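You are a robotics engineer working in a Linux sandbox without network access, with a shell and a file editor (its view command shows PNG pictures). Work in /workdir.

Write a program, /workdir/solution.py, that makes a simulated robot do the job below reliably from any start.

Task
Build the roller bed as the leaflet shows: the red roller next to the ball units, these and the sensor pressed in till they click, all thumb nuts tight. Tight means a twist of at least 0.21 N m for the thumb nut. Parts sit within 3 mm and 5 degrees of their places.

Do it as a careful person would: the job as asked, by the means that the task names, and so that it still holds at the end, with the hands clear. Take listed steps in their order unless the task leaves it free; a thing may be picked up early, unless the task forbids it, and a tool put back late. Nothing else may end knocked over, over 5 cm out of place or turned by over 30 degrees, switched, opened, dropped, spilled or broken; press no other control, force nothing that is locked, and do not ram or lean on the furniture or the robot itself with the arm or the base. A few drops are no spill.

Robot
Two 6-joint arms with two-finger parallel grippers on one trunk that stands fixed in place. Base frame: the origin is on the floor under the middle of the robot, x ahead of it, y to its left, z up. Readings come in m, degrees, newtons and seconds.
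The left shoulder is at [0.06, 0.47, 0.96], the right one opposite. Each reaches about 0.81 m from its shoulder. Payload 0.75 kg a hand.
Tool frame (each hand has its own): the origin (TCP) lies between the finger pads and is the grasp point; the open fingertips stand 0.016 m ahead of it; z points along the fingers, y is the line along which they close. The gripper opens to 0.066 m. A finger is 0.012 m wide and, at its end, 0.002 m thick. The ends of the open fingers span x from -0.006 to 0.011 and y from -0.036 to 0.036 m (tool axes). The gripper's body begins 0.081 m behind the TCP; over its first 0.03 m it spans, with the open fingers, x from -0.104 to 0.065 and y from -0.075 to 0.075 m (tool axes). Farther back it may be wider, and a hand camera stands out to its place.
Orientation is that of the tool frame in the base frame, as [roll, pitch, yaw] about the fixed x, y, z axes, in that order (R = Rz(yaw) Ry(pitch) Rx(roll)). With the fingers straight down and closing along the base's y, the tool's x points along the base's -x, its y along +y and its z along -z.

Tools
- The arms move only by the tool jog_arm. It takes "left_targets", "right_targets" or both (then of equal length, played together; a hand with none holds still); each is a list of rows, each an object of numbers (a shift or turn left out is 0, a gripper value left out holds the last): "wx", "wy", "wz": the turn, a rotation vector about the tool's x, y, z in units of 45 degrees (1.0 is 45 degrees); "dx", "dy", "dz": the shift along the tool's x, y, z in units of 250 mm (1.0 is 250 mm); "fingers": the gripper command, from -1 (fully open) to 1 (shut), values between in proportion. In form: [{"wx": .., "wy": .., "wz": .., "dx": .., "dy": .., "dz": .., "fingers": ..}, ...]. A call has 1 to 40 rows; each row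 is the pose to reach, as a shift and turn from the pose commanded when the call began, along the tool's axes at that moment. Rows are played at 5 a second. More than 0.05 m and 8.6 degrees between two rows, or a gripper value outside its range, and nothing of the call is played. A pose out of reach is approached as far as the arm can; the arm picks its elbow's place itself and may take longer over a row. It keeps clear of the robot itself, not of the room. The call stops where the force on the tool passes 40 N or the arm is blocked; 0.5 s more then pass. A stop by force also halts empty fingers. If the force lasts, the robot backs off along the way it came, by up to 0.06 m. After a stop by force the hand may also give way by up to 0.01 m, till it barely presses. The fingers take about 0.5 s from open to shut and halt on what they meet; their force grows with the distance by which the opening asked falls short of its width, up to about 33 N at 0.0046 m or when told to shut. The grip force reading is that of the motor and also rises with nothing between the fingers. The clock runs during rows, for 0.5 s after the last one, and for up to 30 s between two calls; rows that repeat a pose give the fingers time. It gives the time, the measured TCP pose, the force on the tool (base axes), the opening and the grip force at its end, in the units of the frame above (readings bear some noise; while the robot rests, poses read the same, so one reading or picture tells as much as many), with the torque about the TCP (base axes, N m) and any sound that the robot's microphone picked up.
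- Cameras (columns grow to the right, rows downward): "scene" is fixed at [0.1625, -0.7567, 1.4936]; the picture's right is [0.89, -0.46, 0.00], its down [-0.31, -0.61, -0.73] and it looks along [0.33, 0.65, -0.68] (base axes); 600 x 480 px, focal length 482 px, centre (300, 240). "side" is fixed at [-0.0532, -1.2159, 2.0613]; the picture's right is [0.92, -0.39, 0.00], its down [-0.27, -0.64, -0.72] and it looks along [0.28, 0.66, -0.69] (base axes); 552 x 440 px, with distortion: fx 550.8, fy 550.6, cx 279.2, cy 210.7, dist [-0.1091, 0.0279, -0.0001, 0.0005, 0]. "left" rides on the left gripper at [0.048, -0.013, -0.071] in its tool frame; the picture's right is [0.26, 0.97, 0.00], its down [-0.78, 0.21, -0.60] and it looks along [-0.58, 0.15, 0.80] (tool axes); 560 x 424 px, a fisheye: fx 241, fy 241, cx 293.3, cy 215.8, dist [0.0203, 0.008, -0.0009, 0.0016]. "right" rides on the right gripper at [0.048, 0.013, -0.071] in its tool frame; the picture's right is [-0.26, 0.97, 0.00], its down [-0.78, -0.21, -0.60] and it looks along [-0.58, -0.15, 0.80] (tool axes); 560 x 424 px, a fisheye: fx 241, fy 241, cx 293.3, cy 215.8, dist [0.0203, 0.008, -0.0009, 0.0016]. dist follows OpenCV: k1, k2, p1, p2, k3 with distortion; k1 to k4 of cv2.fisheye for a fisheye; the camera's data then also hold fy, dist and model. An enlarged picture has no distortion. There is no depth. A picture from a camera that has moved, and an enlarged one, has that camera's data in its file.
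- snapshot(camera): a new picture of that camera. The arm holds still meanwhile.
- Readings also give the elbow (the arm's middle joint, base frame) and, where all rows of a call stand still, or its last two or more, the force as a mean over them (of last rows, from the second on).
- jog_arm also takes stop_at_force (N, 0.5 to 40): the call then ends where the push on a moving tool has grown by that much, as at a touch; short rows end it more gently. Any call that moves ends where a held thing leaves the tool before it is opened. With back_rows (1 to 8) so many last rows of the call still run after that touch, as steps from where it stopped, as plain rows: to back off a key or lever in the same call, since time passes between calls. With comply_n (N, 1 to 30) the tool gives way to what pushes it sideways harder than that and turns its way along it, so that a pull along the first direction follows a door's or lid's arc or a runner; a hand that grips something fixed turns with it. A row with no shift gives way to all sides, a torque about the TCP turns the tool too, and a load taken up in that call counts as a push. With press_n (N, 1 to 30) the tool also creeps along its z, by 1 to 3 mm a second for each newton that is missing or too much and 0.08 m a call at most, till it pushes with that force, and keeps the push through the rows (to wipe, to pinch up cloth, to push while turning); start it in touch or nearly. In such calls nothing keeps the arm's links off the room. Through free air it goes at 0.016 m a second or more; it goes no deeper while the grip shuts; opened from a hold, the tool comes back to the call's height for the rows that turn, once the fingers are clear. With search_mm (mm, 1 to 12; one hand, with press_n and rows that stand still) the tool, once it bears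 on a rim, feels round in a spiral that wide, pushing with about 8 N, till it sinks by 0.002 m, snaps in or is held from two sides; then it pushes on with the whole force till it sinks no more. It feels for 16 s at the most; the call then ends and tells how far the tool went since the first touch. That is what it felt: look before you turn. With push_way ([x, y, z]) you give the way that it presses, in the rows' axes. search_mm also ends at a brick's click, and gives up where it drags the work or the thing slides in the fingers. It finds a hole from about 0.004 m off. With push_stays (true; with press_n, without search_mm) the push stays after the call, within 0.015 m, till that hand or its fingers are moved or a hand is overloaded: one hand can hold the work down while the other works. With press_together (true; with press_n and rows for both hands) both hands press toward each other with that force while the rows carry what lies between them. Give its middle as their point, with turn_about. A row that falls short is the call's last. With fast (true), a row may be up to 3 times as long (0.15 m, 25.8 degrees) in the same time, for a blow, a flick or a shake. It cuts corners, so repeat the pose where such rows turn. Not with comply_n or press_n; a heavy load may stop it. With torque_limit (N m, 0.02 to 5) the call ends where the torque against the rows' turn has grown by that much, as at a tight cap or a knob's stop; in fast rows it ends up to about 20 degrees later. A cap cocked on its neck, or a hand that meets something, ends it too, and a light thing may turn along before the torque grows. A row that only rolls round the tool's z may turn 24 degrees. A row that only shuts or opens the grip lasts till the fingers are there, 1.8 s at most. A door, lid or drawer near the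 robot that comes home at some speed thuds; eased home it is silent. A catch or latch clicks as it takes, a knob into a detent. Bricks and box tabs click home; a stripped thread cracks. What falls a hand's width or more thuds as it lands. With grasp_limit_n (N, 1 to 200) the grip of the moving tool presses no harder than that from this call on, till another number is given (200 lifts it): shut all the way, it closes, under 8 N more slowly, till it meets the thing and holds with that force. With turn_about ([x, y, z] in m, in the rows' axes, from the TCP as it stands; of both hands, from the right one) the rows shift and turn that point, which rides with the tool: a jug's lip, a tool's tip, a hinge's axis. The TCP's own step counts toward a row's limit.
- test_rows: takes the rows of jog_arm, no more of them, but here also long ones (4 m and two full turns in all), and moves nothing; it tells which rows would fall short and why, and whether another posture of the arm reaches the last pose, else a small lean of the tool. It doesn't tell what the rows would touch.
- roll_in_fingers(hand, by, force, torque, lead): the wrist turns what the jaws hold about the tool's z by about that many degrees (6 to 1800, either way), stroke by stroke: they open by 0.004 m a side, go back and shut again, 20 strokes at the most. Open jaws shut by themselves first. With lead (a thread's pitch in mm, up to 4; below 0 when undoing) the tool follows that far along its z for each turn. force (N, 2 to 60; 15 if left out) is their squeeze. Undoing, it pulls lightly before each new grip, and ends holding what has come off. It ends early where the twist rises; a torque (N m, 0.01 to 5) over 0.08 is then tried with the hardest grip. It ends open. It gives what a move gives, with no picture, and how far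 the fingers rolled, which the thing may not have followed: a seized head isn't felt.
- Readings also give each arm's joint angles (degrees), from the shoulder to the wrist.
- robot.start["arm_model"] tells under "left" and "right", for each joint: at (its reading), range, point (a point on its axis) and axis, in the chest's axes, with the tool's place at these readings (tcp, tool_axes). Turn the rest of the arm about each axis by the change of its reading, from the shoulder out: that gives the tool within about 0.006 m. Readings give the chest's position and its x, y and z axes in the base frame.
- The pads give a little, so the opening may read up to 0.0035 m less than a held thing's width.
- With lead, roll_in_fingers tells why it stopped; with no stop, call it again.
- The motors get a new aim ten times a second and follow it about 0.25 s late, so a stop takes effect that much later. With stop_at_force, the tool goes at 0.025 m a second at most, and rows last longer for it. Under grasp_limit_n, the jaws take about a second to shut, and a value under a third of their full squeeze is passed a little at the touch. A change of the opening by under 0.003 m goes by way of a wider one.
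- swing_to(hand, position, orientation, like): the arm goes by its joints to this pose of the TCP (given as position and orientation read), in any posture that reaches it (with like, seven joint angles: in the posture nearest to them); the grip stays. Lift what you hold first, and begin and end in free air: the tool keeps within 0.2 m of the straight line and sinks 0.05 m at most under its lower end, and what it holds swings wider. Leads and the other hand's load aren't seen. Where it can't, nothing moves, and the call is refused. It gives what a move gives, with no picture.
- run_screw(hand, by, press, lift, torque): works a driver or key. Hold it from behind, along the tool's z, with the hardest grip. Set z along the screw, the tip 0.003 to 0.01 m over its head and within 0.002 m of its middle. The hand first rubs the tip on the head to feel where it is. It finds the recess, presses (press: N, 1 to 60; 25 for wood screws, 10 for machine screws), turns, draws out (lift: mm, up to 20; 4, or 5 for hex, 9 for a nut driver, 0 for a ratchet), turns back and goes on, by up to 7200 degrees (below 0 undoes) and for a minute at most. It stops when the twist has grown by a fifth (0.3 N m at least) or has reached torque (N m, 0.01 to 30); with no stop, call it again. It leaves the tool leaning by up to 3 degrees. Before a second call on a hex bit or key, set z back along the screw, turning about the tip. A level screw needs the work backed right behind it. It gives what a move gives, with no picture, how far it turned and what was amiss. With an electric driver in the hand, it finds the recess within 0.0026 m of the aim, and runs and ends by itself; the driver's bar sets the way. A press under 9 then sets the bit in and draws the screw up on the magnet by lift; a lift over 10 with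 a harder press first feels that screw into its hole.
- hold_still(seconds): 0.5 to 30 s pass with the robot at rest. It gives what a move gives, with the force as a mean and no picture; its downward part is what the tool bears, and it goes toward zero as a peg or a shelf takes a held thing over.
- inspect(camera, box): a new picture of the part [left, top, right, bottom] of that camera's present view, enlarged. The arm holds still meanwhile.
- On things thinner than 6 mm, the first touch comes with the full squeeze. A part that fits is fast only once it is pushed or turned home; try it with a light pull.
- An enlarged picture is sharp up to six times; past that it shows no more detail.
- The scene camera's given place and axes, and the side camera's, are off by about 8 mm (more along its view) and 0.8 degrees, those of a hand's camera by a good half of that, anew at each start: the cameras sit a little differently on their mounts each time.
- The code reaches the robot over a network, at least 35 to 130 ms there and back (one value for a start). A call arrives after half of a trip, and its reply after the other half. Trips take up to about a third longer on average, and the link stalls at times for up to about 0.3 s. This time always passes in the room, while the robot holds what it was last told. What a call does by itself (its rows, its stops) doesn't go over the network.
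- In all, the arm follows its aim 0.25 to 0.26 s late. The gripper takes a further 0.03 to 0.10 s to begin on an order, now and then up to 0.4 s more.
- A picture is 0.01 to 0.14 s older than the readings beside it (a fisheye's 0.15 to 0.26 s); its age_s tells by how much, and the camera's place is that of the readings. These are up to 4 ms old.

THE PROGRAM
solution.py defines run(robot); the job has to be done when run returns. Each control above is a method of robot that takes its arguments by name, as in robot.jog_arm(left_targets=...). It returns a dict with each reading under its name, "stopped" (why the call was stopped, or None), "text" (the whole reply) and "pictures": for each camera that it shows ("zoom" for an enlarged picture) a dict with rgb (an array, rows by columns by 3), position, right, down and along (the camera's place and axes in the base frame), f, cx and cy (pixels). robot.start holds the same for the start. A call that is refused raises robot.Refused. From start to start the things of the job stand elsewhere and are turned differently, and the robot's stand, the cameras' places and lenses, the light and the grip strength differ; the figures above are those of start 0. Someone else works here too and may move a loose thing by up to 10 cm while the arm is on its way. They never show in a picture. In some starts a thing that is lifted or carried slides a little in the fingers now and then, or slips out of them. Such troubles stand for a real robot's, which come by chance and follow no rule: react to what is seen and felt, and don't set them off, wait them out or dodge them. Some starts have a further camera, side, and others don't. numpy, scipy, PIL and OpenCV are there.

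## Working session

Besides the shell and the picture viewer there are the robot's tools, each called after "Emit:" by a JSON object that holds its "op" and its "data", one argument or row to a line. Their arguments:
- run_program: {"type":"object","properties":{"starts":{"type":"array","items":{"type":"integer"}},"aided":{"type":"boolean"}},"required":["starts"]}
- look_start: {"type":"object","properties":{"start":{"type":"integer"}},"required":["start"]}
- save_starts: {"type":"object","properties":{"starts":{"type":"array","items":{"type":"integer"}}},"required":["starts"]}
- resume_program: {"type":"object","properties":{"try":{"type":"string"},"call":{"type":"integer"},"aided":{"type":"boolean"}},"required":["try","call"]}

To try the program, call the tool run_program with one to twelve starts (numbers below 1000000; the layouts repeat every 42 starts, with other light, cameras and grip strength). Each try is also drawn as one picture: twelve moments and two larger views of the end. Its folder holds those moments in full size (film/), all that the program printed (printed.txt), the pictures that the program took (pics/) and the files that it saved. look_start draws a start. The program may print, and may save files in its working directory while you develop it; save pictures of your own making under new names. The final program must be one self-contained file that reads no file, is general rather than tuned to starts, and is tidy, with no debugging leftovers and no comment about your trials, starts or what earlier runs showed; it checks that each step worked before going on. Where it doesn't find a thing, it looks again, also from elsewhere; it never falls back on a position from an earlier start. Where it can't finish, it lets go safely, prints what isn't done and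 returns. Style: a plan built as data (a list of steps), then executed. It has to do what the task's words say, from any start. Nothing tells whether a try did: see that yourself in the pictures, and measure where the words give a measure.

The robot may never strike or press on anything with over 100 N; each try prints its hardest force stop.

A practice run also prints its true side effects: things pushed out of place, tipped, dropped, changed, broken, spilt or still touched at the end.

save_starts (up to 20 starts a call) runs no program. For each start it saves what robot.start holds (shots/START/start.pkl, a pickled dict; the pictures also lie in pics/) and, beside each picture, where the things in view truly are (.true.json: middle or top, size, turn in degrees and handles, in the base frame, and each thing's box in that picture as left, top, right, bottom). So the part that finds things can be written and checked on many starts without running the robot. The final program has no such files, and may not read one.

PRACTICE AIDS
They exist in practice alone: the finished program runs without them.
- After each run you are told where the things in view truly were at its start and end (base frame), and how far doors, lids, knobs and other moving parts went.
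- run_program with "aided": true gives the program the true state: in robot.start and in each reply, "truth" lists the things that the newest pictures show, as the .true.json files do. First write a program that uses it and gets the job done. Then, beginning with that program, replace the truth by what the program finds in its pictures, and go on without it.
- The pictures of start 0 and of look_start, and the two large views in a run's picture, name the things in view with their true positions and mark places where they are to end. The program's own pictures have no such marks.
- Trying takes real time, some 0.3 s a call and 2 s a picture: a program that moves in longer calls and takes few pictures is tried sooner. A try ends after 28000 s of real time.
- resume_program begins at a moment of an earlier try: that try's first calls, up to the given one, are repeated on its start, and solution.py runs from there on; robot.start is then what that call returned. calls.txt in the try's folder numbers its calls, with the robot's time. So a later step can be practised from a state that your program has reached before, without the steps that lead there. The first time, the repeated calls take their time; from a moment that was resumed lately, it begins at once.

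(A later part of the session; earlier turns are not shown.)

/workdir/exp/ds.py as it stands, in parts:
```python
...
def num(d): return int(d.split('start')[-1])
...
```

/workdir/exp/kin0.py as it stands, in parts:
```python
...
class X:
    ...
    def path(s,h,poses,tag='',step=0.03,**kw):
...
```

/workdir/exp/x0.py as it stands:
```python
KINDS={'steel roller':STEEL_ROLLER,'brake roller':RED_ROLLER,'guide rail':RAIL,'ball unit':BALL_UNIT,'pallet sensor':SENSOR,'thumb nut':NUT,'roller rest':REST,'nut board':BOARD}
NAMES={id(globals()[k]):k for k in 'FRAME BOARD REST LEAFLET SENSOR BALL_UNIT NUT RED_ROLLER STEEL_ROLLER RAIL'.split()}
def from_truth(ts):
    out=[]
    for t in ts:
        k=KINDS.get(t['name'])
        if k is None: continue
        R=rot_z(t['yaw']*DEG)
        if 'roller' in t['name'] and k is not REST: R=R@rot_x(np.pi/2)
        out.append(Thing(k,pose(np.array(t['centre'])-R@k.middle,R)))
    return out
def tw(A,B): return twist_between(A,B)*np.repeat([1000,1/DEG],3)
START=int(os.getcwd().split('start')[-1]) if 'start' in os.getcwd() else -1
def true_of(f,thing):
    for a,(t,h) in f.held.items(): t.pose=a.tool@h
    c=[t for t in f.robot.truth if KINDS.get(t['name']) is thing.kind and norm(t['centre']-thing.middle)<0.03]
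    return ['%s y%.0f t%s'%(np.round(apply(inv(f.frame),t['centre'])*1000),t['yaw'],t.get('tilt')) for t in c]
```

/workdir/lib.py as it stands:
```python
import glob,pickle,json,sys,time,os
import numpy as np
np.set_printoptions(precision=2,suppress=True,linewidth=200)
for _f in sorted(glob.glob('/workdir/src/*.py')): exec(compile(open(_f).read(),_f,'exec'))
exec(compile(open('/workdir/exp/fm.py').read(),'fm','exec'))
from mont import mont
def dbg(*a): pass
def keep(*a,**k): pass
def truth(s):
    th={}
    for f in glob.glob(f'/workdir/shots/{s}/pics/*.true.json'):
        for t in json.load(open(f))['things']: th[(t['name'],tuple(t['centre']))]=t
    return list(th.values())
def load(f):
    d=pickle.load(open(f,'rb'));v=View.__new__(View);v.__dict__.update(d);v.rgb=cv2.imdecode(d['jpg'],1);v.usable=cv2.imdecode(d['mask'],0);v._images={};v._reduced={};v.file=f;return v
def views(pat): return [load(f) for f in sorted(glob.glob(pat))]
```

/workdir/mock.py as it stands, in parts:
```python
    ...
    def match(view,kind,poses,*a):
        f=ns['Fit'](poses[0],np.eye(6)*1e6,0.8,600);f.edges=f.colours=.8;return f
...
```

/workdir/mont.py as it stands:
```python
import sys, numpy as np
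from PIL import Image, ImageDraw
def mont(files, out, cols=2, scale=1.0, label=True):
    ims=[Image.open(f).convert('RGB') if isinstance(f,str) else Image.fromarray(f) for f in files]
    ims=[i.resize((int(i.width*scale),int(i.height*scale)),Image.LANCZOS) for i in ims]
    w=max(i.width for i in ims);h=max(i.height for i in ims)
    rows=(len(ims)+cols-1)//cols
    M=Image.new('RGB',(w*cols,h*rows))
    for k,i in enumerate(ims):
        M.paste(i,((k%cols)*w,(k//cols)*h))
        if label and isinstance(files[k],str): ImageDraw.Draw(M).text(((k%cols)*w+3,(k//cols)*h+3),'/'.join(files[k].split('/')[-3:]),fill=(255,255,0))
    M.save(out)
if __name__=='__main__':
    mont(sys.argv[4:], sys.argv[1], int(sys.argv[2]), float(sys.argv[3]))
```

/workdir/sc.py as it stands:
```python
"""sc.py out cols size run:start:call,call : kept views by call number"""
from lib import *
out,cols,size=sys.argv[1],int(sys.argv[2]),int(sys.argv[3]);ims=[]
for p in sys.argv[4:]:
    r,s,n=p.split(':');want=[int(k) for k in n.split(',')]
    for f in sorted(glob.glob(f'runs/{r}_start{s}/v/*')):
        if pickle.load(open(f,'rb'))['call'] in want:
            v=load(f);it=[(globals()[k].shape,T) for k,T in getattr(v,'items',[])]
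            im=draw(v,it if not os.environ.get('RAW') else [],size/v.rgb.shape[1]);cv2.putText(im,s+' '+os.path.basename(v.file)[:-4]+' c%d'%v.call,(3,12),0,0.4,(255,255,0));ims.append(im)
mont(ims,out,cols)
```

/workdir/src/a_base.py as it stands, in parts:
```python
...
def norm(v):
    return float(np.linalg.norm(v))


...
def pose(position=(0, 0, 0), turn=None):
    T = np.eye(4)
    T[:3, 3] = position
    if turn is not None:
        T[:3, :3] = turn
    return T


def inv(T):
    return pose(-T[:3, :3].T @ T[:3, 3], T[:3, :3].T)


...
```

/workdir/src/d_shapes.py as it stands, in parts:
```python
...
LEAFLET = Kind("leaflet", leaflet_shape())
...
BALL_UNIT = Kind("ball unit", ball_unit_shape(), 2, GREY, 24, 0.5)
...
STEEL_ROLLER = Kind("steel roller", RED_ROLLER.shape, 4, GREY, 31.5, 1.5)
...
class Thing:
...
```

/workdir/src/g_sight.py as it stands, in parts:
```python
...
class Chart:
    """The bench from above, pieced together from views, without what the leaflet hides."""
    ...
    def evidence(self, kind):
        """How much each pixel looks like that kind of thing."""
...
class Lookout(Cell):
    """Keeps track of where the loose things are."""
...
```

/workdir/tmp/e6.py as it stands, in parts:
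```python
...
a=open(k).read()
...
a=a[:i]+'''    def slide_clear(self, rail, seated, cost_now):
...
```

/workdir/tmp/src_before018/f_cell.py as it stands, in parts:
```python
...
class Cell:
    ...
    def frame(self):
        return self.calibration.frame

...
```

Emit:
{"op": "run_program", "data": {
  "starts": [169,170,171,175,177,178,180,182],
  "aided": true
}}

```text
start 169: the program ran to its end; ended at 2623 s after 1525 calls; force stops 10, the hardest at 43 N; side effects: none; picture: runs/018_start169/film.png
truly, at the start (base frame, m): steel roller middle [0.624, 0.507, 0.756], turned -43.0 degrees; steel roller middle [0.613, 0.333, 0.761], turned -108.0 degrees; steel roller middle [0.582, 0.238, 0.761], turned -108.0 degrees; steel roller middle [0.566, 0.191, 0.761], turned -108.0 degrees; brake roller middle [0.597, 0.286, 0.761], turned -108.0 degrees; guide rail middle [0.374, 0.029, 0.747], turned -89.0 degrees; guide rail middle [0.449, 0.022, 0.747], turned -85.0 degrees; ball unit middle [0.735, -0.211, 0.755], turned 149.0 degrees; ball unit middle [0.539, -0.43, 0.76], turned -88.0 degrees; pallet sensor middle [0.709, -0.333, 0.753], turned 31.0 degrees; thumb nut middle [0.44, -0.249, 0.749], turned 16.0 degrees; thumb nut middle [0.41, -0.356, 0.754], turned 103.0 degrees; thumb nut middle [0.438, -0.396, 0.764], turned -174.0 degrees; thumb nut middle [0.472, -0.493, 0.749], turned 121.0 degrees; nut board middle [0.501, -0.371, 0.748], turned -88.0 degrees; blue tape gun middle [0.539, 0.974, 0.769], turned 10.0 degrees
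truly, at the end (base frame, m): steel roller middle [0.575, 0.095, 0.778], turned -90.0 degrees; steel roller middle [0.576, 0.042, 0.778], turned -90.0 degrees; steel roller middle [0.576, -0.01, 0.778], turned -90.0 degrees; steel roller middle [0.576, -0.062, 0.778], turned -90.0 degrees; brake roller middle [0.575, -0.114, 0.778], turned 90.0 degrees; guide rail middle [0.647, -0.029, 0.792], turned -90.0 degrees; guide rail middle [0.503, -0.03, 0.792], turned -90.0 degrees; ball unit middle [0.611, -0.17, 0.779], turned 103.0 degrees; ball unit middle [0.539, -0.17, 0.779], turned -73.0 degrees; pallet sensor middle [0.575, -0.17, 0.777], turned -149.0 degrees; thumb nut middle [0.647, 0.12, 0.807], turned 19.0 degrees; thumb nut middle [0.647, -0.18, 0.807], turned -142.0 degrees; thumb nut middle [0.503, 0.12, 0.807], turned -78.0 degrees; thumb nut middle [0.503, -0.18, 0.807], turned -145.0 degrees; nut board middle [0.501, -0.371, 0.748], turned -88.0 degrees
press in the sensor: the sensor is not under the hand
lay in the red roller: things have been moved
lay in the red roller: stopped in row 4 (right hand): the force on the tool passed its limit at 43 N (the readings are from after the stop); the commanded pose is now the measured one
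lay in the red roller: stopped in row 4 (right hand): the force on the tool passed its limit at 40 N (the readings are from after the stop); the commanded pose is now the measured one
lay in the red roller: stopped in row 3 (right hand): the force on the tool passed its limit at 40 N (the readings are from after the stop); the commanded pose is now the measured one
lay in the red roller: stopped in row 3 (right hand): the force on the tool passed its limit at 40 N (the readings are from after the stop); the commanded pose is now the measured one
lay in the red roller: stopped in row 5 (right hand): the force on the tool passed its limit at 40 N (the readings are from after the stop); the commanded pose is now the measured one
The roller bed is built.

start 170: the program ran to its end; ended at 3174 s after 969 calls; force stops 0; side effects: none; picture: runs/018_start170/film.png
truly, at the start (base frame, m): steel roller middle [0.439, 0.407, 0.756], turned -127.0 degrees; steel roller middle [0.449, 0.247, 0.761], turned -85.0 degrees; steel roller middle [0.458, 0.147, 0.761], turned -85.0 degrees; steel roller middle [0.352, 0.08, 0.758], turned 93.0 degrees; brake roller middle [0.453, 0.197, 0.761], turned -85.0 degrees; guide rail middle [0.285, -0.148, 0.747], turned -91.0 degrees; guide rail middle [0.342, -0.213, 0.747], turned 84.0 degrees; ball unit middle [0.509, -0.368, 0.76], turned -76.0 degrees; ball unit middle [0.375, -0.491, 0.755], turned -30.0 degrees; pallet sensor middle [0.524, -0.426, 0.758], turned -76.0 degrees; thumb nut middle [0.279, -0.37, 0.749], turned 26.0 degrees; thumb nut middle [0.3, -0.448, 0.749], turned -105.0 degrees; thumb nut middle [0.507, -0.491, 0.764], turned -44.0 degrees; thumb nut middle [0.393, -0.545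, 0.749], turned 60.0 degrees; roller rest middle [0.453, 0.197, 0.745], turned -85.0 degrees; nut board middle [0.49, -0.435, 0.748], turned -76.0 degrees
truly, at the end (base frame, m): steel roller middle [0.439, 0.407, 0.756], turned -127.0 degrees; steel roller middle [0.449, 0.247, 0.761], turned -85.0 degrees; steel roller middle [0.458, 0.147, 0.761], turned -85.0 degrees; steel roller middle [0.352, 0.08, 0.758], turned 93.0 degrees; brake roller middle [0.453, 0.197, 0.761], turned -85.0 degrees; guide rail middle [0.285, -0.148, 0.747], turned -91.0 degrees; guide rail middle [0.342, -0.213, 0.747], turned 84.0 degrees; ball unit middle [0.511, -0.27, 0.779], turned 62.0 degrees; ball unit middle [0.496, -0.313, 0.758], turned -147.0 degrees; pallet sensor middle [0.475, -0.27, 0.777], turned -53.0 degrees; thumb nut middle [0.279, -0.37, 0.749], turned 26.0 degrees; thumb nut middle [0.3, -0.448, 0.749], turned -105.0 degrees; thumb nut middle [0.507, -0.491, 0.764], turned -44.0 degrees; thumb nut middle [0.393, -0.545, 0.749], turned 60.0 degrees; nut board middle [0.49, -0.435, 0.748], turned -76.0 degrees
press in the far ball unit: the ball unit is not in its hole
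press in the far ball unit: the ball unit is not where it was
press in the near ball unit: the ball unit is not where it was
press in the near ball unit: the ball unit is not where it was
press in the near ball unit: the ball unit is not where it was
press in the near ball unit: the ball unit is not where it was
press in the near ball unit: the ball unit is not where it was
press in the near ball unit: the ball unit is not where it was
press in the near ball unit: the ball unit is not where it was
press in the near ball unit: the ball unit is not where it was
press in the near ball unit: the ball unit is not where it was
press in the near ball unit: the ball unit is not where it was
Not done: press in the near ball unit; lay in the red roller; lay in steel roller 1; lay in steel roller 2; lay in steel roller 3; lay in steel roller 4; put on the far guide rail; put on the near guide rail; tighten the far left thumb nut; tighten the far right thumb nut; tighten the near left thumb nut; tighten the near right thumb nut

start 171: the program ran to its end; ended at 1957 s after 1035 calls; force stops 0; side effects: none; picture: runs/018_start171/film.png
truly, at the start (base frame, m): steel roller middle [0.467, 0.677, 0.756], turned -104.0 degrees; steel roller middle [0.463, 0.496, 0.761], turned -99.0 degrees; steel roller middle [0.447, 0.397, 0.761], turned -99.0 degrees; steel roller middle [0.439, 0.348, 0.761], turned -99.0 degrees; brake roller middle [0.293, 0.369, 0.756], turned -150.0 degrees; guide rail middle [0.26, 0.085, 0.747], turned -89.0 degrees; guide rail middle [0.336, 0.108, 0.747], turned 76.0 degrees; ball unit middle [0.516, -0.188, 0.76], turned -93.0 degrees; ball unit middle [0.582, -0.354, 0.755], turned -45.0 degrees; pallet sensor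 middle [0.513, -0.248, 0.758], turned -93.0 degrees; thumb nut middle [0.418, -0.175, 0.764], turned -94.0 degrees; thumb nut middle [0.32, -0.254, 0.749], turned -47.0 degrees; thumb nut middle [0.482, -0.306, 0.764], turned -39.0 degrees; thumb nut middle [0.465, -0.362, 0.752], turned -120.0 degrees; roller rest middle [0.455, 0.446, 0.745], turned -99.0 degrees; nut board middle [0.478, -0.246, 0.748], turned -93.0 degrees
truly, at the end (base frame, m): steel roller middle [0.475, 0.194, 0.778], turned -90.0 degrees; steel roller middle [0.476, 0.142, 0.778], turned -90.0 degrees; steel roller middle [0.476, 0.09, 0.778], turned -90.0 degrees; steel roller middle [0.476, 0.038, 0.778], turned -90.0 degrees; brake roller middle [0.475, -0.014, 0.778], turned 90.0 degrees; guide rail middle [0.547, 0.071, 0.792], turned -90.0 degrees; guide rail middle [0.403, 0.07, 0.792], turned 90.0 degrees; ball unit middle [0.511, -0.07, 0.779], turned -101.0 degrees; ball unit middle [0.439, -0.07, 0.779], turned -38.0 degrees; pallet sensor middle [0.475, -0.07, 0.777], turned -71.0 degrees; thumb nut middle [0.547, 0.22, 0.807], turned -69.0 degrees; thumb nut middle [0.403, 0.22, 0.807], turned -18.0 degrees; thumb nut middle [0.547, -0.08, 0.807], turned -7.0 degrees; thumb nut middle [0.403, -0.08, 0.807], turned -9.0 degrees; roller rest middle [0.455, 0.446, 0.745], turned -99.0 degrees; nut board middle [0.478, -0.246, 0.748], turned -93.0 degrees
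The roller bed is built.

start 175: the program ran to its end; ended at 826 s after 265 calls; force stops 0; side effects: none; picture: runs/018_start175/film.png
truly, at the start (base frame, m): steel roller middle [0.463, 0.409, 0.761], turned -91.0 degrees; steel roller middle [0.462, 0.359, 0.761], turned -91.0 degrees; steel roller middle [0.46, 0.259, 0.761], turned -91.0 degrees; steel roller middle [0.433, 0.1, 0.762], turned 33.0 degrees; brake roller middle [0.461, 0.309, 0.761], turned -91.0 degrees; guide rail middle [0.216, -0.134, 0.747], turned -88.0 degrees; guide rail middle [0.283, -0.078, 0.747], turned 85.0 degrees; ball unit middle [0.54, -0.24, 0.755], turned -58.0 degrees; ball unit middle [0.41, -0.428, 0.76], turned -89.0 degrees; pallet sensor middle [0.563, -0.285, 0.753], turned 44.0 degrees; thumb nut middle [0.302, -0.254, 0.752], turned 144.0 degrees; thumb nut middle [0.289, -0.315, 0.749], turned -58.0 degrees; thumb nut middle [0.368, -0.39, 0.764], turned 112.0 degrees; thumb nut middle [0.287, -0.422, 0.754], turned -76.0 degrees; nut board middle [0.374, -0.368, 0.748], turned -89.0 degrees; roller rest middle [0.461, 0.309, 0.745], turned -91.0 degrees
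truly, at the end (base frame, m): steel roller middle [0.463, 0.409, 0.761], turned -91.0 degrees; steel roller middle [0.462, 0.359, 0.761], turned -91.0 degrees; steel roller middle [0.46, 0.259, 0.761], turned -91.0 degrees; steel roller middle [0.296, 0.251, 0.756], turned 45.0 degrees; brake roller middle [0.461, 0.309, 0.761], turned -91.0 degrees; guide rail middle [0.216, -0.134, 0.747], turned -88.0 degrees; guide rail middle [0.283, -0.078, 0.747], turned 85.0 degrees; ball unit middle [0.461, -0.17, 0.779], turned -58.0 degrees; ball unit middle [0.41, -0.428, 0.76], turned -89.0 degrees; pallet sensor middle [0.425, -0.17, 0.777], turned 59.0 degrees; thumb nut middle [0.302, -0.254, 0.752], turned 144.0 degrees; thumb nut middle [0.289, -0.315, 0.749], turned -58.0 degrees; thumb nut middle [0.368, -0.39, 0.764], turned 112.0 degrees; thumb nut middle [0.287, -0.422, 0.754], turned -76.0 degrees; nut board middle [0.374, -0.368, 0.748], turned -89.0 degrees; roller rest middle [0.461, 0.309, 0.745], turned -91.0 degrees
press in the near ball unit: the ball unit is not under the hand
press in the near ball unit: the ball unit is not where it was
press in the near ball unit: the ball unit is not under the hand
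press in the near ball unit: the ball unit is not where it was
press in the near ball unit: the ball unit is not under the hand
press in the near ball unit: the ball unit is not under the hand
press in the near ball unit: the ball unit is not where it was
press in the near ball unit: the ball unit is not under the hand
press in the near ball unit: the ball unit is not where it was
press in the near ball unit: the ball unit is not where it was
Not done: press in the near ball unit; lay in the red roller; lay in steel roller 1; lay in steel roller 2; lay in steel roller 3; lay in steel roller 4; put on the far guide rail; put on the near guide rail; tighten the far left thumb nut; tighten the far right thumb nut; tighten the near left thumb nut; tighten the near right thumb nut

start 177: the program ran to its end; ended at 258 s after 140 calls; force stops 0; side effects: none; picture: runs/018_start177/film.png
truly, at the start (base frame, m): steel roller middle [0.452, 0.406, 0.756], turned 81.0 degrees; steel roller middle [0.435, 0.305, 0.761], turned -90.0 degrees; steel roller middle [0.378, 0.204, 0.761], turned 89.0 degrees; steel roller middle [0.453, 0.116, 0.756], turned 89.0 degrees; brake roller middle [0.435, 0.255, 0.761], turned -90.0 degrees; guide rail middle [0.277, -0.045, 0.747], turned 98.0 degrees; guide rail middle [0.342, -0.073, 0.747], turned -92.0 degrees; ball unit middle [0.635, -0.276, 0.755], turned 32.0 degrees; ball unit middle [0.619, -0.466, 0.755], turned -176.0 degrees; pallet sensor middle [0.566, -0.341, 0.753], turned -56.0 degrees; thumb nut middle [0.375, -0.27, 0.749], turned 79.0 degrees; thumb nut middle [0.36, -0.414, 0.764], turned -84.0 degrees; thumb nut middle [0.475, -0.399, 0.754], turned -65.0 degrees; thumb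 nut middle [0.418, -0.59, 0.749], turned 34.0 degrees; roller rest middle [0.435, 0.255, 0.745], turned -90.0 degrees; nut board middle [0.398, -0.437, 0.748], turned -84.0 degrees
truly, at the end (base frame, m): steel roller middle [0.452, 0.406, 0.756], turned 81.0 degrees; steel roller middle [0.435, 0.305, 0.761], turned -90.0 degrees; steel roller middle [0.378, 0.204, 0.761], turned 89.0 degrees; steel roller middle [0.453, 0.116, 0.756], turned 89.0 degrees; brake roller middle [0.435, 0.255, 0.761], turned -90.0 degrees; guide rail middle [0.277, -0.045, 0.747], turned 98.0 degrees; guide rail middle [0.342, -0.073, 0.747], turned -92.0 degrees; ball unit middle [0.635, -0.276, 0.755], turned 32.0 degrees; ball unit middle [0.619, -0.466, 0.755], turned -176.0 degrees; pallet sensor middle [0.566, -0.341, 0.753], turned -56.0 degrees; thumb nut middle [0.375, -0.27, 0.749], turned 79.0 degrees; thumb nut middle [0.36, -0.414, 0.764], turned -84.0 degrees; thumb nut middle [0.475, -0.399, 0.754], turned -65.0 degrees; thumb nut middle [0.418, -0.59, 0.749], turned 34.0 degrees; nut board middle [0.398, -0.437, 0.748], turned -84.0 degrees; roller rest middle [0.435, 0.255, 0.745], turned -90.0 degrees
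press in the sensor: things have been moved
press in the sensor: things have been moved
press in the sensor: things have been moved
press in the sensor: things have been moved
press in the sensor: things have been moved
press in the sensor: things have been moved
press in the sensor: things have been moved
press in the sensor: things have been moved
press in the sensor: things have been moved
press in the sensor: things have been moved
Not done: press in the sensor; press in the far ball unit; press in the near ball unit; lay in the red roller; lay in steel roller 1; lay in steel roller 2; lay in steel roller 3; lay in steel roller 4; put on the far guide rail; put on the near guide rail; tighten the far left thumb nut; tighten the far right thumb nut; tighten the near left thumb nut; tighten the near right thumb nut

start 178: the program ran to its end; ended at 1094 s after 566 calls; force stops 3, the hardest at 40 N; side effects: none; picture: runs/018_start178/film.png
truly, at the start (base frame, m): steel roller middle [0.572, 0.469, 0.756], turned -95.0 degrees; steel roller middle [0.526, 0.279, 0.761], turned -85.0 degrees; steel roller middle [0.534, 0.179, 0.761], turned -85.0 degrees; steel roller middle [0.538, 0.129, 0.761], turned -85.0 degrees; brake roller middle [0.53, 0.229, 0.761], turned -85.0 degrees; guide rail middle [0.381, -0.086, 0.747], turned -90.0 degrees; guide rail middle [0.429, -0.062, 0.747], turned -90.0 degrees; ball unit middle [0.607, -0.287, 0.752], turned -10.0 degrees; ball unit middle [0.643, -0.488, 0.76], turned -75.0 degrees; pallet sensor middle [0.628, -0.43, 0.758], turned -75.0 degrees; thumb nut middle [0.393, -0.304, 0.749], turned 171.0 degrees; thumb nut middle [0.589, -0.386, 0.764], turned 114.0 degrees; thumb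 nut middle [0.504, -0.467, 0.749], turned 179.0 degrees; thumb nut middle [0.405, -0.451, 0.749], turned 111.0 degrees; roller rest middle [0.53, 0.229, 0.745], turned -85.0 degrees; nut board middle [0.594, -0.439, 0.748], turned -75.0 degrees
truly, at the end (base frame, m): steel roller middle [0.575, -0.008, 0.778], turned -90.0 degrees; steel roller middle [0.575, -0.06, 0.778], turned 90.0 degrees; steel roller middle [0.434, -0.586, 0.756], turned -1.0 degrees; steel roller middle [0.576, -0.112, 0.778], turned -90.0 degrees; brake roller middle [0.576, -0.164, 0.778], turned -90.0 degrees; guide rail middle [0.381, -0.086, 0.747], turned -90.0 degrees; guide rail middle [0.429, -0.062, 0.747], turned -90.0 degrees; ball unit middle [0.611, -0.22, 0.779], turned -176.0 degrees; ball unit middle [0.539, -0.22, 0.779], turned -53.0 degrees; pallet sensor middle [0.575, -0.22, 0.777], turned -54.0 degrees; thumb nut middle [0.393, -0.304, 0.749], turned 171.0 degrees; thumb nut middle [0.589, -0.386, 0.764], turned 114.0 degrees; thumb nut middle [0.504, -0.467, 0.749], turned 179.0 degrees; thumb nut middle [0.405, -0.451, 0.749], turned 111.0 degrees; nut board middle [0.594, -0.439, 0.748], turned -75.0 degrees
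lay in the red roller: stopped in row 4 (right hand): the force on the tool passed its limit at 40 N (the readings are from after the stop); the commanded pose is now the measured one
lay in steel roller 2: stopped in row 4 (right hand): the force on the tool passed its limit at 40 N (the readings are from after the stop); the commanded pose is now the measured one
lay in steel roller 4: there is no room to grip the steel roller
lay in steel roller 4: there is no room to grip the steel roller
lay in steel roller 4: there is no room to grip the steel roller
lay in steel roller 4: there is no room to grip the steel roller
lay in steel roller 4: there is no room to grip the steel roller
lay in steel roller 4: there is no room to grip the steel roller
lay in steel roller 4: there is no room to grip the steel roller
lay in steel roller 4: there is no room to grip the steel roller
lay in steel roller 4: there is no room to grip the steel roller
lay in steel roller 4: there is no room to grip the steel roller
Not done: lay in steel roller 4; put on the far guide rail; put on the near guide rail; tighten the far left thumb nut; tighten the far right thumb nut; tighten the near left thumb nut; tighten the near right thumb nut

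start 180: the program ran to its end; ended at 3169 s after 1447 calls; force stops 0; side effects: none; picture: runs/018_start180/film.png
truly, at the start (base frame, m): steel roller middle [0.471, 0.48, 0.761], turned -97.0 degrees; steel roller middle [0.465, 0.431, 0.761], turned -97.0 degrees; steel roller middle [0.452, 0.331, 0.761], turned -97.0 degrees; steel roller middle [0.47, 0.143, 0.762], turned 38.0 degrees; brake roller middle [0.458, 0.381, 0.761], turned -97.0 degrees; guide rail middle [0.289, 0.0, 0.747], turned 93.0 degrees; guide rail middle [0.356, 0.039, 0.747], turned -85.0 degrees; ball unit middle [0.568, -0.232, 0.755], turned 172.0 degrees; ball unit middle [0.576, -0.455, 0.755], turned -159.0 degrees; pallet sensor middle [0.657, -0.305, 0.753], turned 21.0 degrees; thumb nut middle [0.375, -0.21, 0.764], turned -82.0 degrees; thumb nut middle [0.438, -0.284, 0.764], turned -169.0 degrees; thumb nut middle [0.317, -0.383, 0.749], turned -21.0 degrees; thumb nut middle [0.361, -0.458, 0.749], turned -108.0 degrees; nut board middle [0.42, -0.286, 0.748], turned -82.0 degrees; roller rest middle [0.458, 0.381, 0.745], turned -97.0 degrees
truly, at the end (base frame, m): steel roller middle [0.475, 0.144, 0.778], turned -90.0 degrees; steel roller middle [0.475, 0.092, 0.778], turned -90.0 degrees; steel roller middle [0.476, 0.04, 0.778], turned -90.0 degrees; steel roller middle [0.476, -0.012, 0.778], turned 90.0 degrees; brake roller middle [0.475, -0.064, 0.778], turned 90.0 degrees; guide rail middle [0.547, 0.02, 0.792], turned 90.0 degrees; guide rail middle [0.403, 0.021, 0.792], turned -90.0 degrees; ball unit middle [0.439, -0.12, 0.779], turned -143.0 degrees; ball unit middle [0.511, -0.12, 0.779], turned -136.0 degrees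; pallet sensor middle [0.475, -0.12, 0.777], turned 16.0 degrees; thumb nut middle [0.547, 0.17, 0.807], turned -43.0 degrees; thumb nut middle [0.547, -0.13, 0.807], turned -180.0 degrees; thumb nut middle [0.403, 0.17, 0.807], turned -157.0 degrees; thumb nut middle [0.403, -0.13, 0.807], turned -109.0 degrees; roller rest middle [0.459, 0.382, 0.745], turned -97.0 degrees; nut board middle [0.42, -0.286, 0.748], turned -82.0 degrees
press in the far ball unit: stopped in row 8 (right hand): the held thing left the tool; the commanded pose is now the measured one
press in the far ball unit: the fingers have missed the steel roller
press in the near ball unit: things have been moved
press in the near ball unit: things have been moved
press in the near ball unit: the fingers have missed the steel roller
press in the near ball unit: things have been moved
press in the near ball unit: things have been moved
press in the near ball unit: things have been moved
press in the near ball unit: things have been moved
lay in steel roller 1: the steel roller is not where it was
lay in steel roller 1: the steel roller is not under the hand
lay in steel roller 1: the steel roller is not under the hand
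lay in steel roller 1: the fingers have missed the steel roller
The roller bed is built.

start 182: the program ran to its end; ended at 2637 s after 1463 calls; force stops 3, the hardest at 40 N; side effects: none; picture: runs/018_start182/film.png
truly, at the start (base frame, m): steel roller middle [0.629, 0.521, 0.758], turned 33.0 degrees; steel roller middle [0.597, 0.428, 0.761], turned -117.0 degrees; steel roller middle [0.551, 0.339, 0.761], turned -117.0 degrees; steel roller middle [0.529, 0.294, 0.761], turned -117.0 degrees; brake roller middle [0.574, 0.383, 0.761], turned -117.0 degrees; guide rail middle [0.382, -0.042, 0.747], turned 88.0 degrees; guide rail middle [0.463, 0.023, 0.747], turned -93.0 degrees; ball unit middle [0.665, -0.273, 0.76], turned -102.0 degrees; ball unit middle [0.593, -0.466, 0.752], turned 96.0 degrees; pallet sensor middle [0.652, -0.331, 0.758], turned -102.0 degrees; thumb nut middle [0.39, -0.227, 0.749], turned -75.0 degrees; thumb nut middle [0.546, -0.269, 0.752], turned -81.0 degrees; thumb nut middle [0.391, -0.307, 0.749], turned 49.0 degrees; thumb nut middle [0.413, -0.426, 0.749], turned -106.0 degrees; nut board middle [0.618, -0.324, 0.748], turned -102.0 degrees
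truly, at the end (base frame, m): steel roller middle [0.575, 0.144, 0.778], turned 90.0 degrees; steel roller middle [0.576, 0.092, 0.778], turned -90.0 degrees; steel roller middle [0.575, 0.04, 0.778], turned -90.0 degrees; steel roller middle [0.574, -0.012, 0.778], turned 90.0 degrees; brake roller middle [0.575, -0.064, 0.778], turned -90.0 degrees; guide rail middle [0.647, 0.019, 0.792], turned 90.0 degrees; guide rail middle [0.503, 0.02, 0.792], turned -90.0 degrees; ball unit middle [0.611, -0.12, 0.779], turned -87.0 degrees; ball unit middle [0.539, -0.12, 0.779], turned -12.0 degrees; pallet sensor middle [0.575, -0.12, 0.777], turned -79.0 degrees; thumb nut middle [0.647, -0.13, 0.807], turned 166.0 degrees; thumb nut middle [0.647, 0.17, 0.807], turned -77.0 degrees; thumb nut middle [0.503, 0.17, 0.807], turned 64.0 degrees; thumb nut middle [0.503, -0.13, 0.807], turned -111.0 degrees; roller rest middle [0.574, 0.383, 0.745], turned -117.0 degrees
lay in the red roller: stopped in row 3 (right hand): the force on the tool passed its limit at 40 N (the readings are from after the stop); the commanded pose is now the measured one
lay in the red roller: stopped in row 8 (right hand): the force on the tool passed its limit at 40 N (the readings are from after the stop); the commanded pose is now the measured one
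The roller bed is built.
```

```bash
cd /workdir; grep -n "STEP lay in the red\|STOPPED.*force" runs/018_start178/log.txt | cut -c1-60; ./lg 018 178 "sight|stock" | grep -A32 -m1 "STEP lay in the red" | cut -c1-140
```

```text
107:[166 335 49] STEP lay in the red roller
131:[213 421 56] STOPPED jog_arm stopped in row 4 (right han
133:[214 423 56] STOPPED jog_arm stopped in row 5 (right han
135:[220 432 62] STEP lay in the red roller
198:[366 694 83] STOPPED jog_arm stopped in row 4 (right han
[166 335 49] STEP lay in the red roller
[169 344 50] study red roller 0.82 0.97 [0.03 1.66 4.32] [1 0.07 -0]
[170 344 53] leg red roller left 115 cost 2.4+2.8 then 5.4 [-72 0 38] [0 -1 0]
[172 351 53] close left red roller 0.70 n 189 [-0.88 1.06 0.46 0 -0.01 0.07]
[174 355 53] at grip [0.02 -0.15 -0.29]
[175 356 53] shut [30.8]
[178 360 53] close left red roller 0.60 n 149 [0.07 0.28 0.18 0.02 -0.14 0]
[182 366 54] close left red roller 0.62 n 149 [0.15 -0.01 -0.06 -0 -0.1 0.01]
[184 369 54] hover [0.32 0 -1.42] ['[-77 2 64] y-90 t30']
[185 372 54] lowered [-1.18 1.2 -7.7] [1 -0.3 0.9]
[186 374 54] pushed [-1.35 1.12 -7.52] [3.1 -3.1 6.4]
[189 376 54] close left red roller 0.61 n 145 [-0.09 0.06 0.02 -0 -0.08 0.17]
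[192 381 54] hover [0.07 0.05 -0.52] ['[-76 3 63] y-90 t30']
[193 384 54] lowered [-1.35 0.32 -2.53] [0.1 0.9 0.4]
[194 386 54] down [-0.79 -0.44 -0.39] [1.3 -0.8 -1.5]
[199 401 54] study red roller 0.78 0.93 [0.73 -0.05 -2.03] [1 -0.02 0.01]
[200 401 55] leg red roller right 115 cost 1.7+1.2 then 0.0 [84 0 38] [0 -1 0]
[202 405 55] close right red roller 0.67 n 174 [1.07 -0.01 1.05 0.01 0.87 0.09]
[208 415 55] at grip [-0.6 0.15 -0.18]
[209 416 55] shut [30.8]
[212 420 56] close right red roller 0.93 n 97 [-1.81 -0.11 0.24 -0.41 -5.68 -2.34]
[213 421 56] STOPPED jog_arm stopped in row 4 (right hand): the force on the tool passed its limit at 40 N (the readings are from after the 
[213 421 56] TROUBLE stopped in row 4 (right hand): the force on the tool passed its limit at 40 N (the readings are from after the stop); t
[214 423 56] STOPPED jog_arm stopped in row 5 (right hand): the force on the tool passed its limit at 40 N (the readings are from after the 
[220 432 62] STEP lay in the red roller
[222 441 64] study red roller 0.84 0.95 [0.85 -0.1 -1.49] [1 -0.02 0]
[223 441 65] leg red roller right 115 cost 1.7+1.2 then 0.0 [84 0 38] [0 -1 0]
[225 446 65] close right red roller 0.72 n 178 [-0.42 -0.6 0.79 0 0.19 0]
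[231 456 65] at grip [-1.05 -0.42 -2.1]
[232 458 65] shut [30.8]
[235 461 65] close right red roller 0.73 n 124 [-0.22 -0.61 1.18 -0.01 -0.53 -0.26]
[239 466 65] close right red roller 0.75 n 119 [-0.04 0 0.02 -0 0.1 -0.01]
[248 480 65] hover [0.01 -0.3 -1.06] ['[79 5 63] y-89 t52']
```

```bash
cd /workdir && sed -n '/^ *2[0-9][0-9]/p' runs/018_start178/calls.txt | head -0; head -c 600 runs/018_start178/calls.txt; echo; ./py sc.py tmp/a.png 4 300 018:178:202,212,225,235; ./lg 018 169 "sight|stock" | grep -B7 -m3 "STOPPED" | cut -c1-110
```

```text
1 2.1 s swing_to
2 4.0 s swing_to
3 5.2 s jog_arm
4 5.3 s snapshot
5 5.4 s snapshot
6 9.9 s jog_arm
7 10.0 s snapshot
8 13.5 s jog_arm
9 13.6 s snapshot
10 17.3 s jog_arm
11 17.4 s snapshot
12 22.3 s jog_arm
13 22.4 s snapshot
14 29.1 s jog_arm
15 29.2 s snapshot
16 35.1 s jog_arm
17 35.2 s snapshot
18 38.6 s jog_arm
19 38.7 s snapshot
20 45.4 s jog_arm
21 45.5 s snapshot
22 49.2 s jog_arm
23 49.3 s snapshot
24 53.8 s jog_arm
25 58.6 s jog_arm
26 58.7 s snapshot
27 62.4 s jog_arm
28 62.5 s snapshot
29 66.4 s jog_arm
30 66.5 s snapshot
31 68.8 s jog_arm
32 68.9 s snapshot
33 72.2 s jog_arm
34 7
[265 491 70] lowered [-0.74 -0.1 -1.63] [-2.1 2.1 -3.2]
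[266 493 70] down [-0.88 -0.26 -0.67] [4.9 -4 -0.7]
[271 507 72] study red roller 0.84 0.92 [-3.2 -0.28 -2.52] [-1 0.01 -0.03]
[272 507 74] leg red roller right -65 cost 1.8+1.3 then 0.0 [84 0 38] [0 -1 0]
[274 513 74] close right red roller 0.70 n 172 [3.05 0.24 1.24 -0.01 2.11 0.48]
[277 518 74] at grip [0.64 0.18 0.28]
[278 520 74] shut [30.9]
[280 522 74] STOPPED jog_arm stopped in row 4 (right hand): the force on the tool passed its limit at 43 N (th
[280 522 74] TROUBLE stopped in row 4 (right hand): the force on the tool passed its limit at 43 N (the readin
[281 524 74] STOPPED jog_arm stopped in row 3 (right hand): the force on the tool passed its limit at 40 N (th
[287 533 80] STEP lay in the red roller
[289 542 82] study red roller 0.80 0.92 [0.57 1 -0.72] [1 -0.01 0.03]
[290 542 83] leg red roller right 115 cost 1.9+1.3 then 0.0 [84 0 38] [0 -1 0]
[292 547 83] close right red roller 0.75 n 163 [0.31 -0.76 1.52 -0 1.84 0.52]
[298 557 83] at grip [-0.29 0.83 0.17]
[299 558 83] shut [30.9]
[301 561 83] STOPPED jog_arm stopped in row 4 (right hand): the force on the tool passed its limit at 40 N (th
```

View /workdir/tmp/a.png

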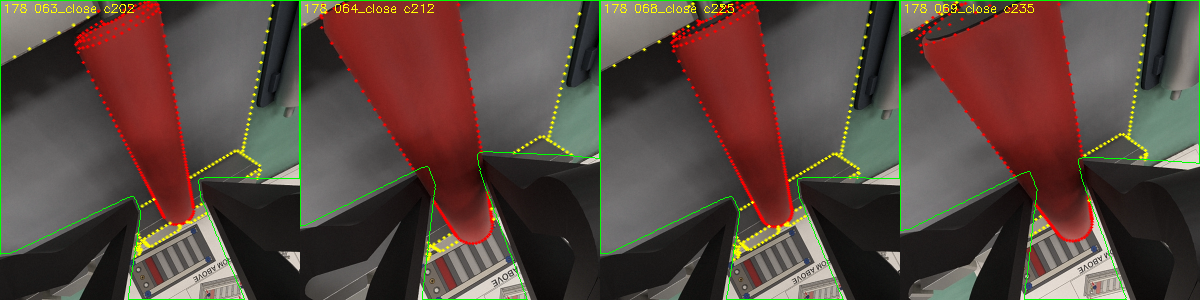

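```bash
cd /workdir && W=130 ./rng 018 178 366 385 "sight|close"; ./lg 018 178 | grep -m1 -A1 "no leg" | cut -c1-200; echo; ./lg 018 180 "sight|hover|lowered|pushed|press [0-9]" | awk '/STEP press in the sensor/{f=1} /STEP lay in the red/{f=0} f' | cut -c1-125
```

```text
[366 694 83] STOPPED jog_arm stopped in row 4 (right hand): the force on the tool passed its limit at 40 N (the readings are from 
[366 694 83] TROUBLE stopped in row 4 (right hand): the force on the tool passed its limit at 40 N (the readings are from after th
[374 715 85] stock steel roller 0.96 [426.92 -588.23 756.48] 0.01
[377 721 86] seated? red roller 0.73 [0.21 -0.16 -0.67] 1.4
[380 724 86] seated? steel roller 0.53 [0.18 -0.07 -0.55] 1.2
[380 724 86] STEP lay in steel roller 2
[383 732 86] study steel roller 0.61 1.00 [-0 -1.07 -1.72] [1 0.07 0.03]
[384 732 90] leg steel roller left 70 cost 0.5+3.6 then 5.8 [-72 0 38] [0 -1 0]
[502 941 102] no leg 38 [36, 38, 38, 38, 38, 38, 38, 38, 38] [[-0 -1 0.05 0.42]
 [-0.01 0.05 1 -0.59]

[79 154 32] STEP press in the sensor
[81 184 33] study sensor 0.91 0.76 [-1.43 -1.46 0.71] [-0 0 1]
[82 184 35] leg sensor right 20 cost 0.7+1.1 then 0.0 [140 0 24] [0 0 1]
[84 193 35] close right sensor 0.70 n 167 [-1.27 0.9 0.6 0.15 0.01 -0]
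[90 203 35] at grip [-0.84 0.07 -0.86]
[91 204 35] shut [16.5]
[94 208 35] close right sensor 0.62 n 111 [-0.41 -0.28 0.44 0.09 -0.2 0.01]
[98 215 35] close right sensor 0.61 n 110 [0.09 0.02 -0.1 0.11 0 -0]
[103 224 35] SOUND heard: snap
[103 224 35] down [-0.29 -0.07 -0.1] [3.5 2.3 -2.4]
[105 228 35] STEP press in the far ball unit
[107 230 36] study ball unit 0.78 1.00 [-6.3 -3.87 -3.28] [-0.01 0 1]
[108 230 39] leg ball unit right 10 cost 0.2+1.0 then 0.0 [140 36 24] [0 0 1]
[110 237 39] close right ball unit 0.76 n 167 [0.56 0.06 -0.76 0.67 -1.84 -0]
[112 242 39] at grip [-0.05 0.1 -0.27]
[113 243 39] shut [22.3]
[116 246 39] close right ball unit 0.87 n 104 [-0.7 -0.6 0.96 -0.3 -0.77 -0.01]
[117 249 39] STOPPED jog_arm stopped in row 8 (right hand): the held thing left the tool; the commanded pose is now the measu
[117 249 39] TROUBLE stopped in row 8 (right hand): the held thing left the tool; the commanded pose is now the measured one
[120 253 65] stock ball unit 0.80 [583.83 -234.76 756.24] 0.93
[158 355 111] stock steel roller 0.73 [402.56 143.77 789.66] -0.01
[158 355 111] STEP press in the far ball unit
[161 390 113] study steel roller 0.67 1.00 [-11.09 -13.82 32.59] [-0 1 -0.01]
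[162 390 116] leg steel roller left -100 cost 0.3+0.3 then 0.0 [-260.4 -189.46 16.49] [0.71 0.71 0]
[164 398 116] close left steel roller 0.55 n 186 [6.03 -4.31 -8.35 0.53 0 0.01]
[166 403 116] at grip [0.42 -0.2 -0.11]
[167 404 116] shut [0.0]
[167 404 116] TROUBLE the fingers have missed the steel roller
[180 439 152] stock steel roller 0.88 [472.97 -231.75 755.7] -0.08
[180 439 152] STEP press in the far ball unit
[182 468 152] study ball unit 0.74 1.00 [1.67 -1.67 -0.25] [-0.03 0.01 1]
[183 468 156] leg ball unit right 10 cost 0.1+1.0 then 0.0 [140 36 24] [0 0 1]
[185 475 156] close right ball unit 0.81 n 165 [0.06 0.96 0.13 0.42 -1.53 -0]
[187 479 156] at grip [-0.16 0.77 0.71]
[188 481 156] shut [22.599999999999998]
[191 484 156] close right ball unit 0.82 n 106 [-0.94 -0.2 0.4 -0.54 -0.03 0.02]
[195 491 156] close right ball unit 0.62 n 115 [-3.35 0.77 -0.18 1.73 7.61 0.05]
[208 509 156] close right ball unit 0.72 n 107 [2.68 -0.58 0.84 -0.82 -5.53 -0.02]
[217 524 156] SOUND heard: snap
[217 524 156] down [-0.39 -0.25 0.67] [0.9 -0.9 -1.3]
[219 528 156] STEP press in the near ball unit
[221 530 157] study ball unit 0.75 1.00 [-8.98 10.8 9.1] [0.81 -0.59 -0.01]
[223 536 158] study ball unit 0.64 1.00 [-9.58 13.36 7.1] [0.82 -0.56 -0.07]
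[225 536 158] glance misses steel roller [0.47 -0.23 0.76] 0.19085745513439178 177
[227 541 159] TROUBLE things have been moved
[227 541 159] STEP press in the near ball unit
[229 545 160] study ball unit 0.75 1.00 [0.27 0.81 -0.37] [0.81 -0.59 -0.01]
[231 550 161] study ball unit 0.65 1.00 [0.24 2.69 -2.36] [0.81 -0.59 -0.01]
[233 550 161] glance misses steel roller [0.47 -0.23 0.76] 0.14069290459156036 160
[235 555 162] stock drops steel roller [0.47 -0.23 0.76]
[273 652 230] stock steel roller 0.72 [402.69 143.96 790.69] -0.01
[273 652 230] TROUBLE things have been moved
[273 652 230] STEP press in the near ball unit
[276 688 232] study steel roller 0.68 1.00 [-11.16 -14.05 32.27] [-0 1 -0.01]
[277 688 235] leg steel roller left -100 cost 0.3+0.3 then 0.0 [-260.68 -189.06 16.14] [0.71 0.7 0]
[279 697 235] close left steel roller 0.55 n 186 [6.4 -4.19 -8.48 0.25 0 0.09]
[281 701 235] at grip [-0.77 -0.06 0.33]
[282 703 235] shut [0.0]
[282 703 235] TROUBLE the fingers have missed the steel roller
[295 740 273] stock steel roller 0.90 [474.17 -231.84 755.17] -0.07
[295 740 273] STEP press in the near ball unit
[297 768 274] study ball unit 0.75 1.00 [0.44 0.31 -0.53] [0.81 -0.59 -0]
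[299 773 275] study ball unit 0.64 1.00 [0.1 2.23 -2.48] [0.81 -0.59 -0]
[301 773 275] glance misses steel roller [0.47 -0.23 0.76] 0.13486379384994507 156
[303 778 276] TROUBLE things have been moved
[303 778 276] STEP press in the near ball unit
[305 782 277] study ball unit 0.76 1.00 [0.09 -0.21 0.22] [0.81 -0.59 -0.01]
[307 788 278] study ball unit 0.64 1.00 [-0.29 1.8 -1.84] [0.81 -0.59 -0]
[309 788 278] glance misses steel roller [0.47 -0.23 0.76] 0.11967290192842484 153
[311 793 278] TROUBLE things have been moved
[311 793 278] STEP press in the near ball unit
[313 796 279] study ball unit 0.75 1.00 [-0.27 -0.04 0.34] [0.81 -0.59 -0]
[315 802 280] study ball unit 0.63 1.00 [-0.48 2.07 -1.44] [0.81 -0.59 -0]
[317 802 281] glance misses steel roller [0.47 -0.23 0.76] 0.16916398704051971 165
[319 807 281] TROUBLE things have been moved
[319 807 281] STEP press in the near ball unit
[321 811 282] study ball unit 0.75 1.00 [0.61 0.66 0.74] [0.81 -0.59 -0]
[323 817 283] study ball unit 0.65 1.00 [-0.38 2.14 -1.5] [0.81 -0.59 -0]
[325 817 283] glance misses steel roller [0.47 -0.23 0.76] 0.16215060651302338 161
[327 822 284] TROUBLE things have been moved
[327 822 284] STEP press in the near ball unit
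[329 825 284] study ball unit 0.75 1.00 [-0.83 -1.03 0.32] [0.81 -0.59 -0.01]
[331 831 285] study ball unit 0.64 1.00 [-1.07 0.88 -1.42] [0.81 -0.59 -0]
[332 831 297] leg ball unit right 90 cost 0.7+0.3 then 6.2 [479.81 -46.32 11.83] [0 1 0]
[334 849 297] close right ball unit 0.76 n 204 [-0.54 0.1 -0.04 0.08 0.11 0.01]
[338 856 297] at grip [0.28 0.24 -0.44]
[339 858 297] shut [22.599999999999998]
[342 861 297] close right ball unit 0.79 n 135 [-0.31 0.04 0.42 -0.19 -0.26 -0.13]
[344 865 297] close right ball unit 0.81 n 136 [0 -0.01 0.12 0 -0.01 -0.04]
[345 868 297] set down [0.2 -0.08 -0.35] [-3.6 0.6 7]
[349 875 298] study ball unit 0.69 1.00 [0.82 -4 0.04] [1 0 -0]
[351 881 299] study ball unit 0.69 1.00 [0.3 -3.05 0.18] [1 0.01 0]
[352 881 304] leg ball unit right 50 cost 0.9+2.8 then 0.0 [140 -36 24] [0 0 1]
[354 891 304] close right ball unit 0.78 n 164 [-2.17 0.03 -0.97 0 -0.33 -0.04]
[358 898 304] at grip [-0.7 0.38 0.66]
[359 900 304] shut [22.3]
[362 903 304] close right ball unit 0.78 n 134 [-0.37 -0.21 0.53 0 0.88 -0.3]
[366 911 304] close right ball unit 0.73 n 130 [-0.45 0.15 0.38 -0.12 -1.28 -0.04]
[380 931 304] close right ball unit 0.72 n 130 [0.07 0.06 0.45 0.02 -0.45 -0.01]
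[391 948 305] down [-1.72 0.37 -0.81] [0.5 -1.4 1.5]
[392 949 305] SOUND heard: snap
```

```bash
cd /workdir && cat exp/ds.py; cat > exp/chk.py <<'E'
"""compare the first survey's stock in a log with the true start"""
from lib import *
import re
N={'steel roller':'steel roller','brake roller':'red roller','guide rail':'guide rail','ball unit':'ball unit','pallet sensor':'sensor','thumb nut':'thumb nut','roller rest':'roller rest','nut board':'board'}
for d in sorted(glob.glob('runs/%s_start*'%sys.argv[1])):
    s=int(d.split('start')[1]);got=[]
    for l in open(d+'/log.txt'):
        if 'STEP press' in l: break
        m=re.match(r'\[.*?\] stock ([a-z ]+) ([\d.]+) \[(.*)\]',l)
        if m: got.append((m[1],float(m[2]),np.array(m[3].split(),float)))
    tr=[(N[t['name']],np.array(t['centre'])*1000) for t in truth(s%42) if t['name'] in N]
    print(s,len(got),'missed',[(k,p) for k,p in tr if not any(k==n and norm(p-q)<22 for n,_,q in got)],'false',[(n,r,q) for n,r,q in got if not any(k==n and norm(p-q)<22 for k,p in tr)],'low',[(n,r) for n,r,q in got if r<0.9])
E
./py exp/chk.py 018 | sed 's/array//g'; ./py exp/chk.py 015| sed 's/array//g'; grep "glance misses" runs/018_start{177,169}/log.txt | head -4
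```

```text
from lib import *
exec(open('/workdir/exp/x0.py').read())
DS=[d for d in sorted(glob.glob('/workdir/runs/01[34]_start*'))]
def num(d): return int(d.split('start')[-1])
def all_truth(vs):
    th={}
    for v in vs:
        for t in v.truth: th[(t['name'],tuple(np.round(t['centre'],2)))]=t
    return list(th.values())
169 16 missed [] false [('roller rest', 1.31, ([597.34, 289.68, 745.5 ]))] low []
170 16 missed [] false [] low []
171 16 missed [] false [('roller rest', 1.38, ([458.36, 443.98, 745.5 ]))] low [('sensor', 0.88)]
175 16 missed [('steel roller', ([460., 259., 761.])), ('ball unit', ([ 410., -428.,  760.]))] false [('steel roller', 1.1, ([583.61, -51.36, 763.09])), ('ball unit', 1.12, ([414.26, 267.45, 763.67]))] low []
177 16 missed [('ball unit', ([ 635., -276.,  755.]))] false [('ball unit', 1.0, ([ 678.93, -184.04,  754.04]))] low [('steel roller', 0.86)]
178 16 missed [] false [('board', 1.38, ([ 585.26, -445.46,  748.  ]))] low [('ball unit', 0.88)]
180 15 missed [('steel roller', ([470., 143., 762.]))] false [('roller rest', 1.34, ([459.49, 384.07, 745.5 ]))] low []
182 16 missed [] false [] low []
0 16 missed [] false [('board', 1.32, ([ 578.15, -399.01,  748.  ]))] low []
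11 16 missed [] false [] low []
8 16 missed [] false [] low []
runs/018_start177/log.txt:[83 185 38] glance misses ball unit [ 0.68 -0.18  0.75] 0.17776338756084442 212
runs/018_start177/log.txt:[89 192 39] glance misses ball unit [ 0.68 -0.18  0.75] 0.196954607963562 207
runs/018_start177/log.txt:[95 200 40] glance misses ball unit [ 0.68 -0.18  0.75] 0.1908024251461029 207
runs/018_start177/log.txt:[101 207 41] glance misses ball unit [ 0.68 -0.18  0.75] 0.18341173231601715 211
```

```bash
cd /workdir && cat > exp/sv.py <<'E'
"""cells for the surveys of full runs"""
exec(open('exp/ds.py').read());import lib,re
def cell2(d,lo=0,hi=80):
    c=Lookout.__new__(Lookout);c.held={};c.sought_in_vain=[];c.upset=False
    vs=[load(f) for f in sorted(glob.glob(d+'/v/*tile*')) if lo<=pickle.load(open(f,'rb'))['call']<=hi];c.calibration=type('C',(),dict(frame=vs[0].frame))
    p=[np.array(l.split('[')[-1].split(']')[0].split(),float) for l in open(d+'/log.txt') if '] leaflet' in l][-1]
    f='exp/worlds/%d.pkl'%(num(d)%42);T=pose(p)
    if os.path.exists(f):
        W=pickle.load(open(f,'rb'));T=vs[0].frame@inv(W['frame'])@dict(W['things'])['LEAFLET'];c.note=(p,T[:3,3])
    c.leaflet=Thing(LEAFLET,T);c.things=[c.leaflet];return c,vs
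E
cat > tmp/q.py <<'E'
exec(open('exp/sv.py').read());ims=[]
for s in (175,177,180):
    c,vs=cell2('runs/018_start%d'%s);print(len(vs),c.note,[l for l in open('runs/018_start%d/log.txt'%s) if '] leaflet' in l]);ch=Chart(vs,c.frame,c.leaflet)
    col=np.array([[1,1,1],[.5,1,.5],[.2,.3,1.5],[1.5,.2,.2],[1.3,1.1,0]])[ch.tints]*np.clip(ch.light,0,2)[...,None]*120*ch.seen[...,None]
    ims.append(np.ascontiguousarray(np.uint8(np.clip(col,0,255)).transpose(1,0,2)[::-1,::-1]))
    K=BALL_UNIT if s==177 else STEEL_ROLLER
    e=np.uint8(np.clip(ch.evidence(K)*200,0,255)).T[::-1,::-1];ims.append(cv2.cvtColor(np.ascontiguousarray(e),cv2.COLOR_GRAY2RGB))
mont(ims,'tmp/a.png',2)
E
./py tmp/q.py
```

```text
18 (array([0.58, 0.09, 0.74]), array([0.57, 0.11, 0.74])) ['[42 95 7] leaflet 0.811039388179779 156 [0.58 0.09 0.74]\n']
18 (array([0.68, 0.01, 0.74]), array([0.68, 0.01, 0.74])) ['[42 95 7] leaflet 0.7879723310470581 159 [0.68 0.01 0.74]\n']
18 (array([ 0.65, -0.03,  0.74]), array([ 0.64, -0.03,  0.74])) ['[42 95 6] leaflet 0.8413792848587036 145 [ 0.65 -0.03  0.74]\n']
```

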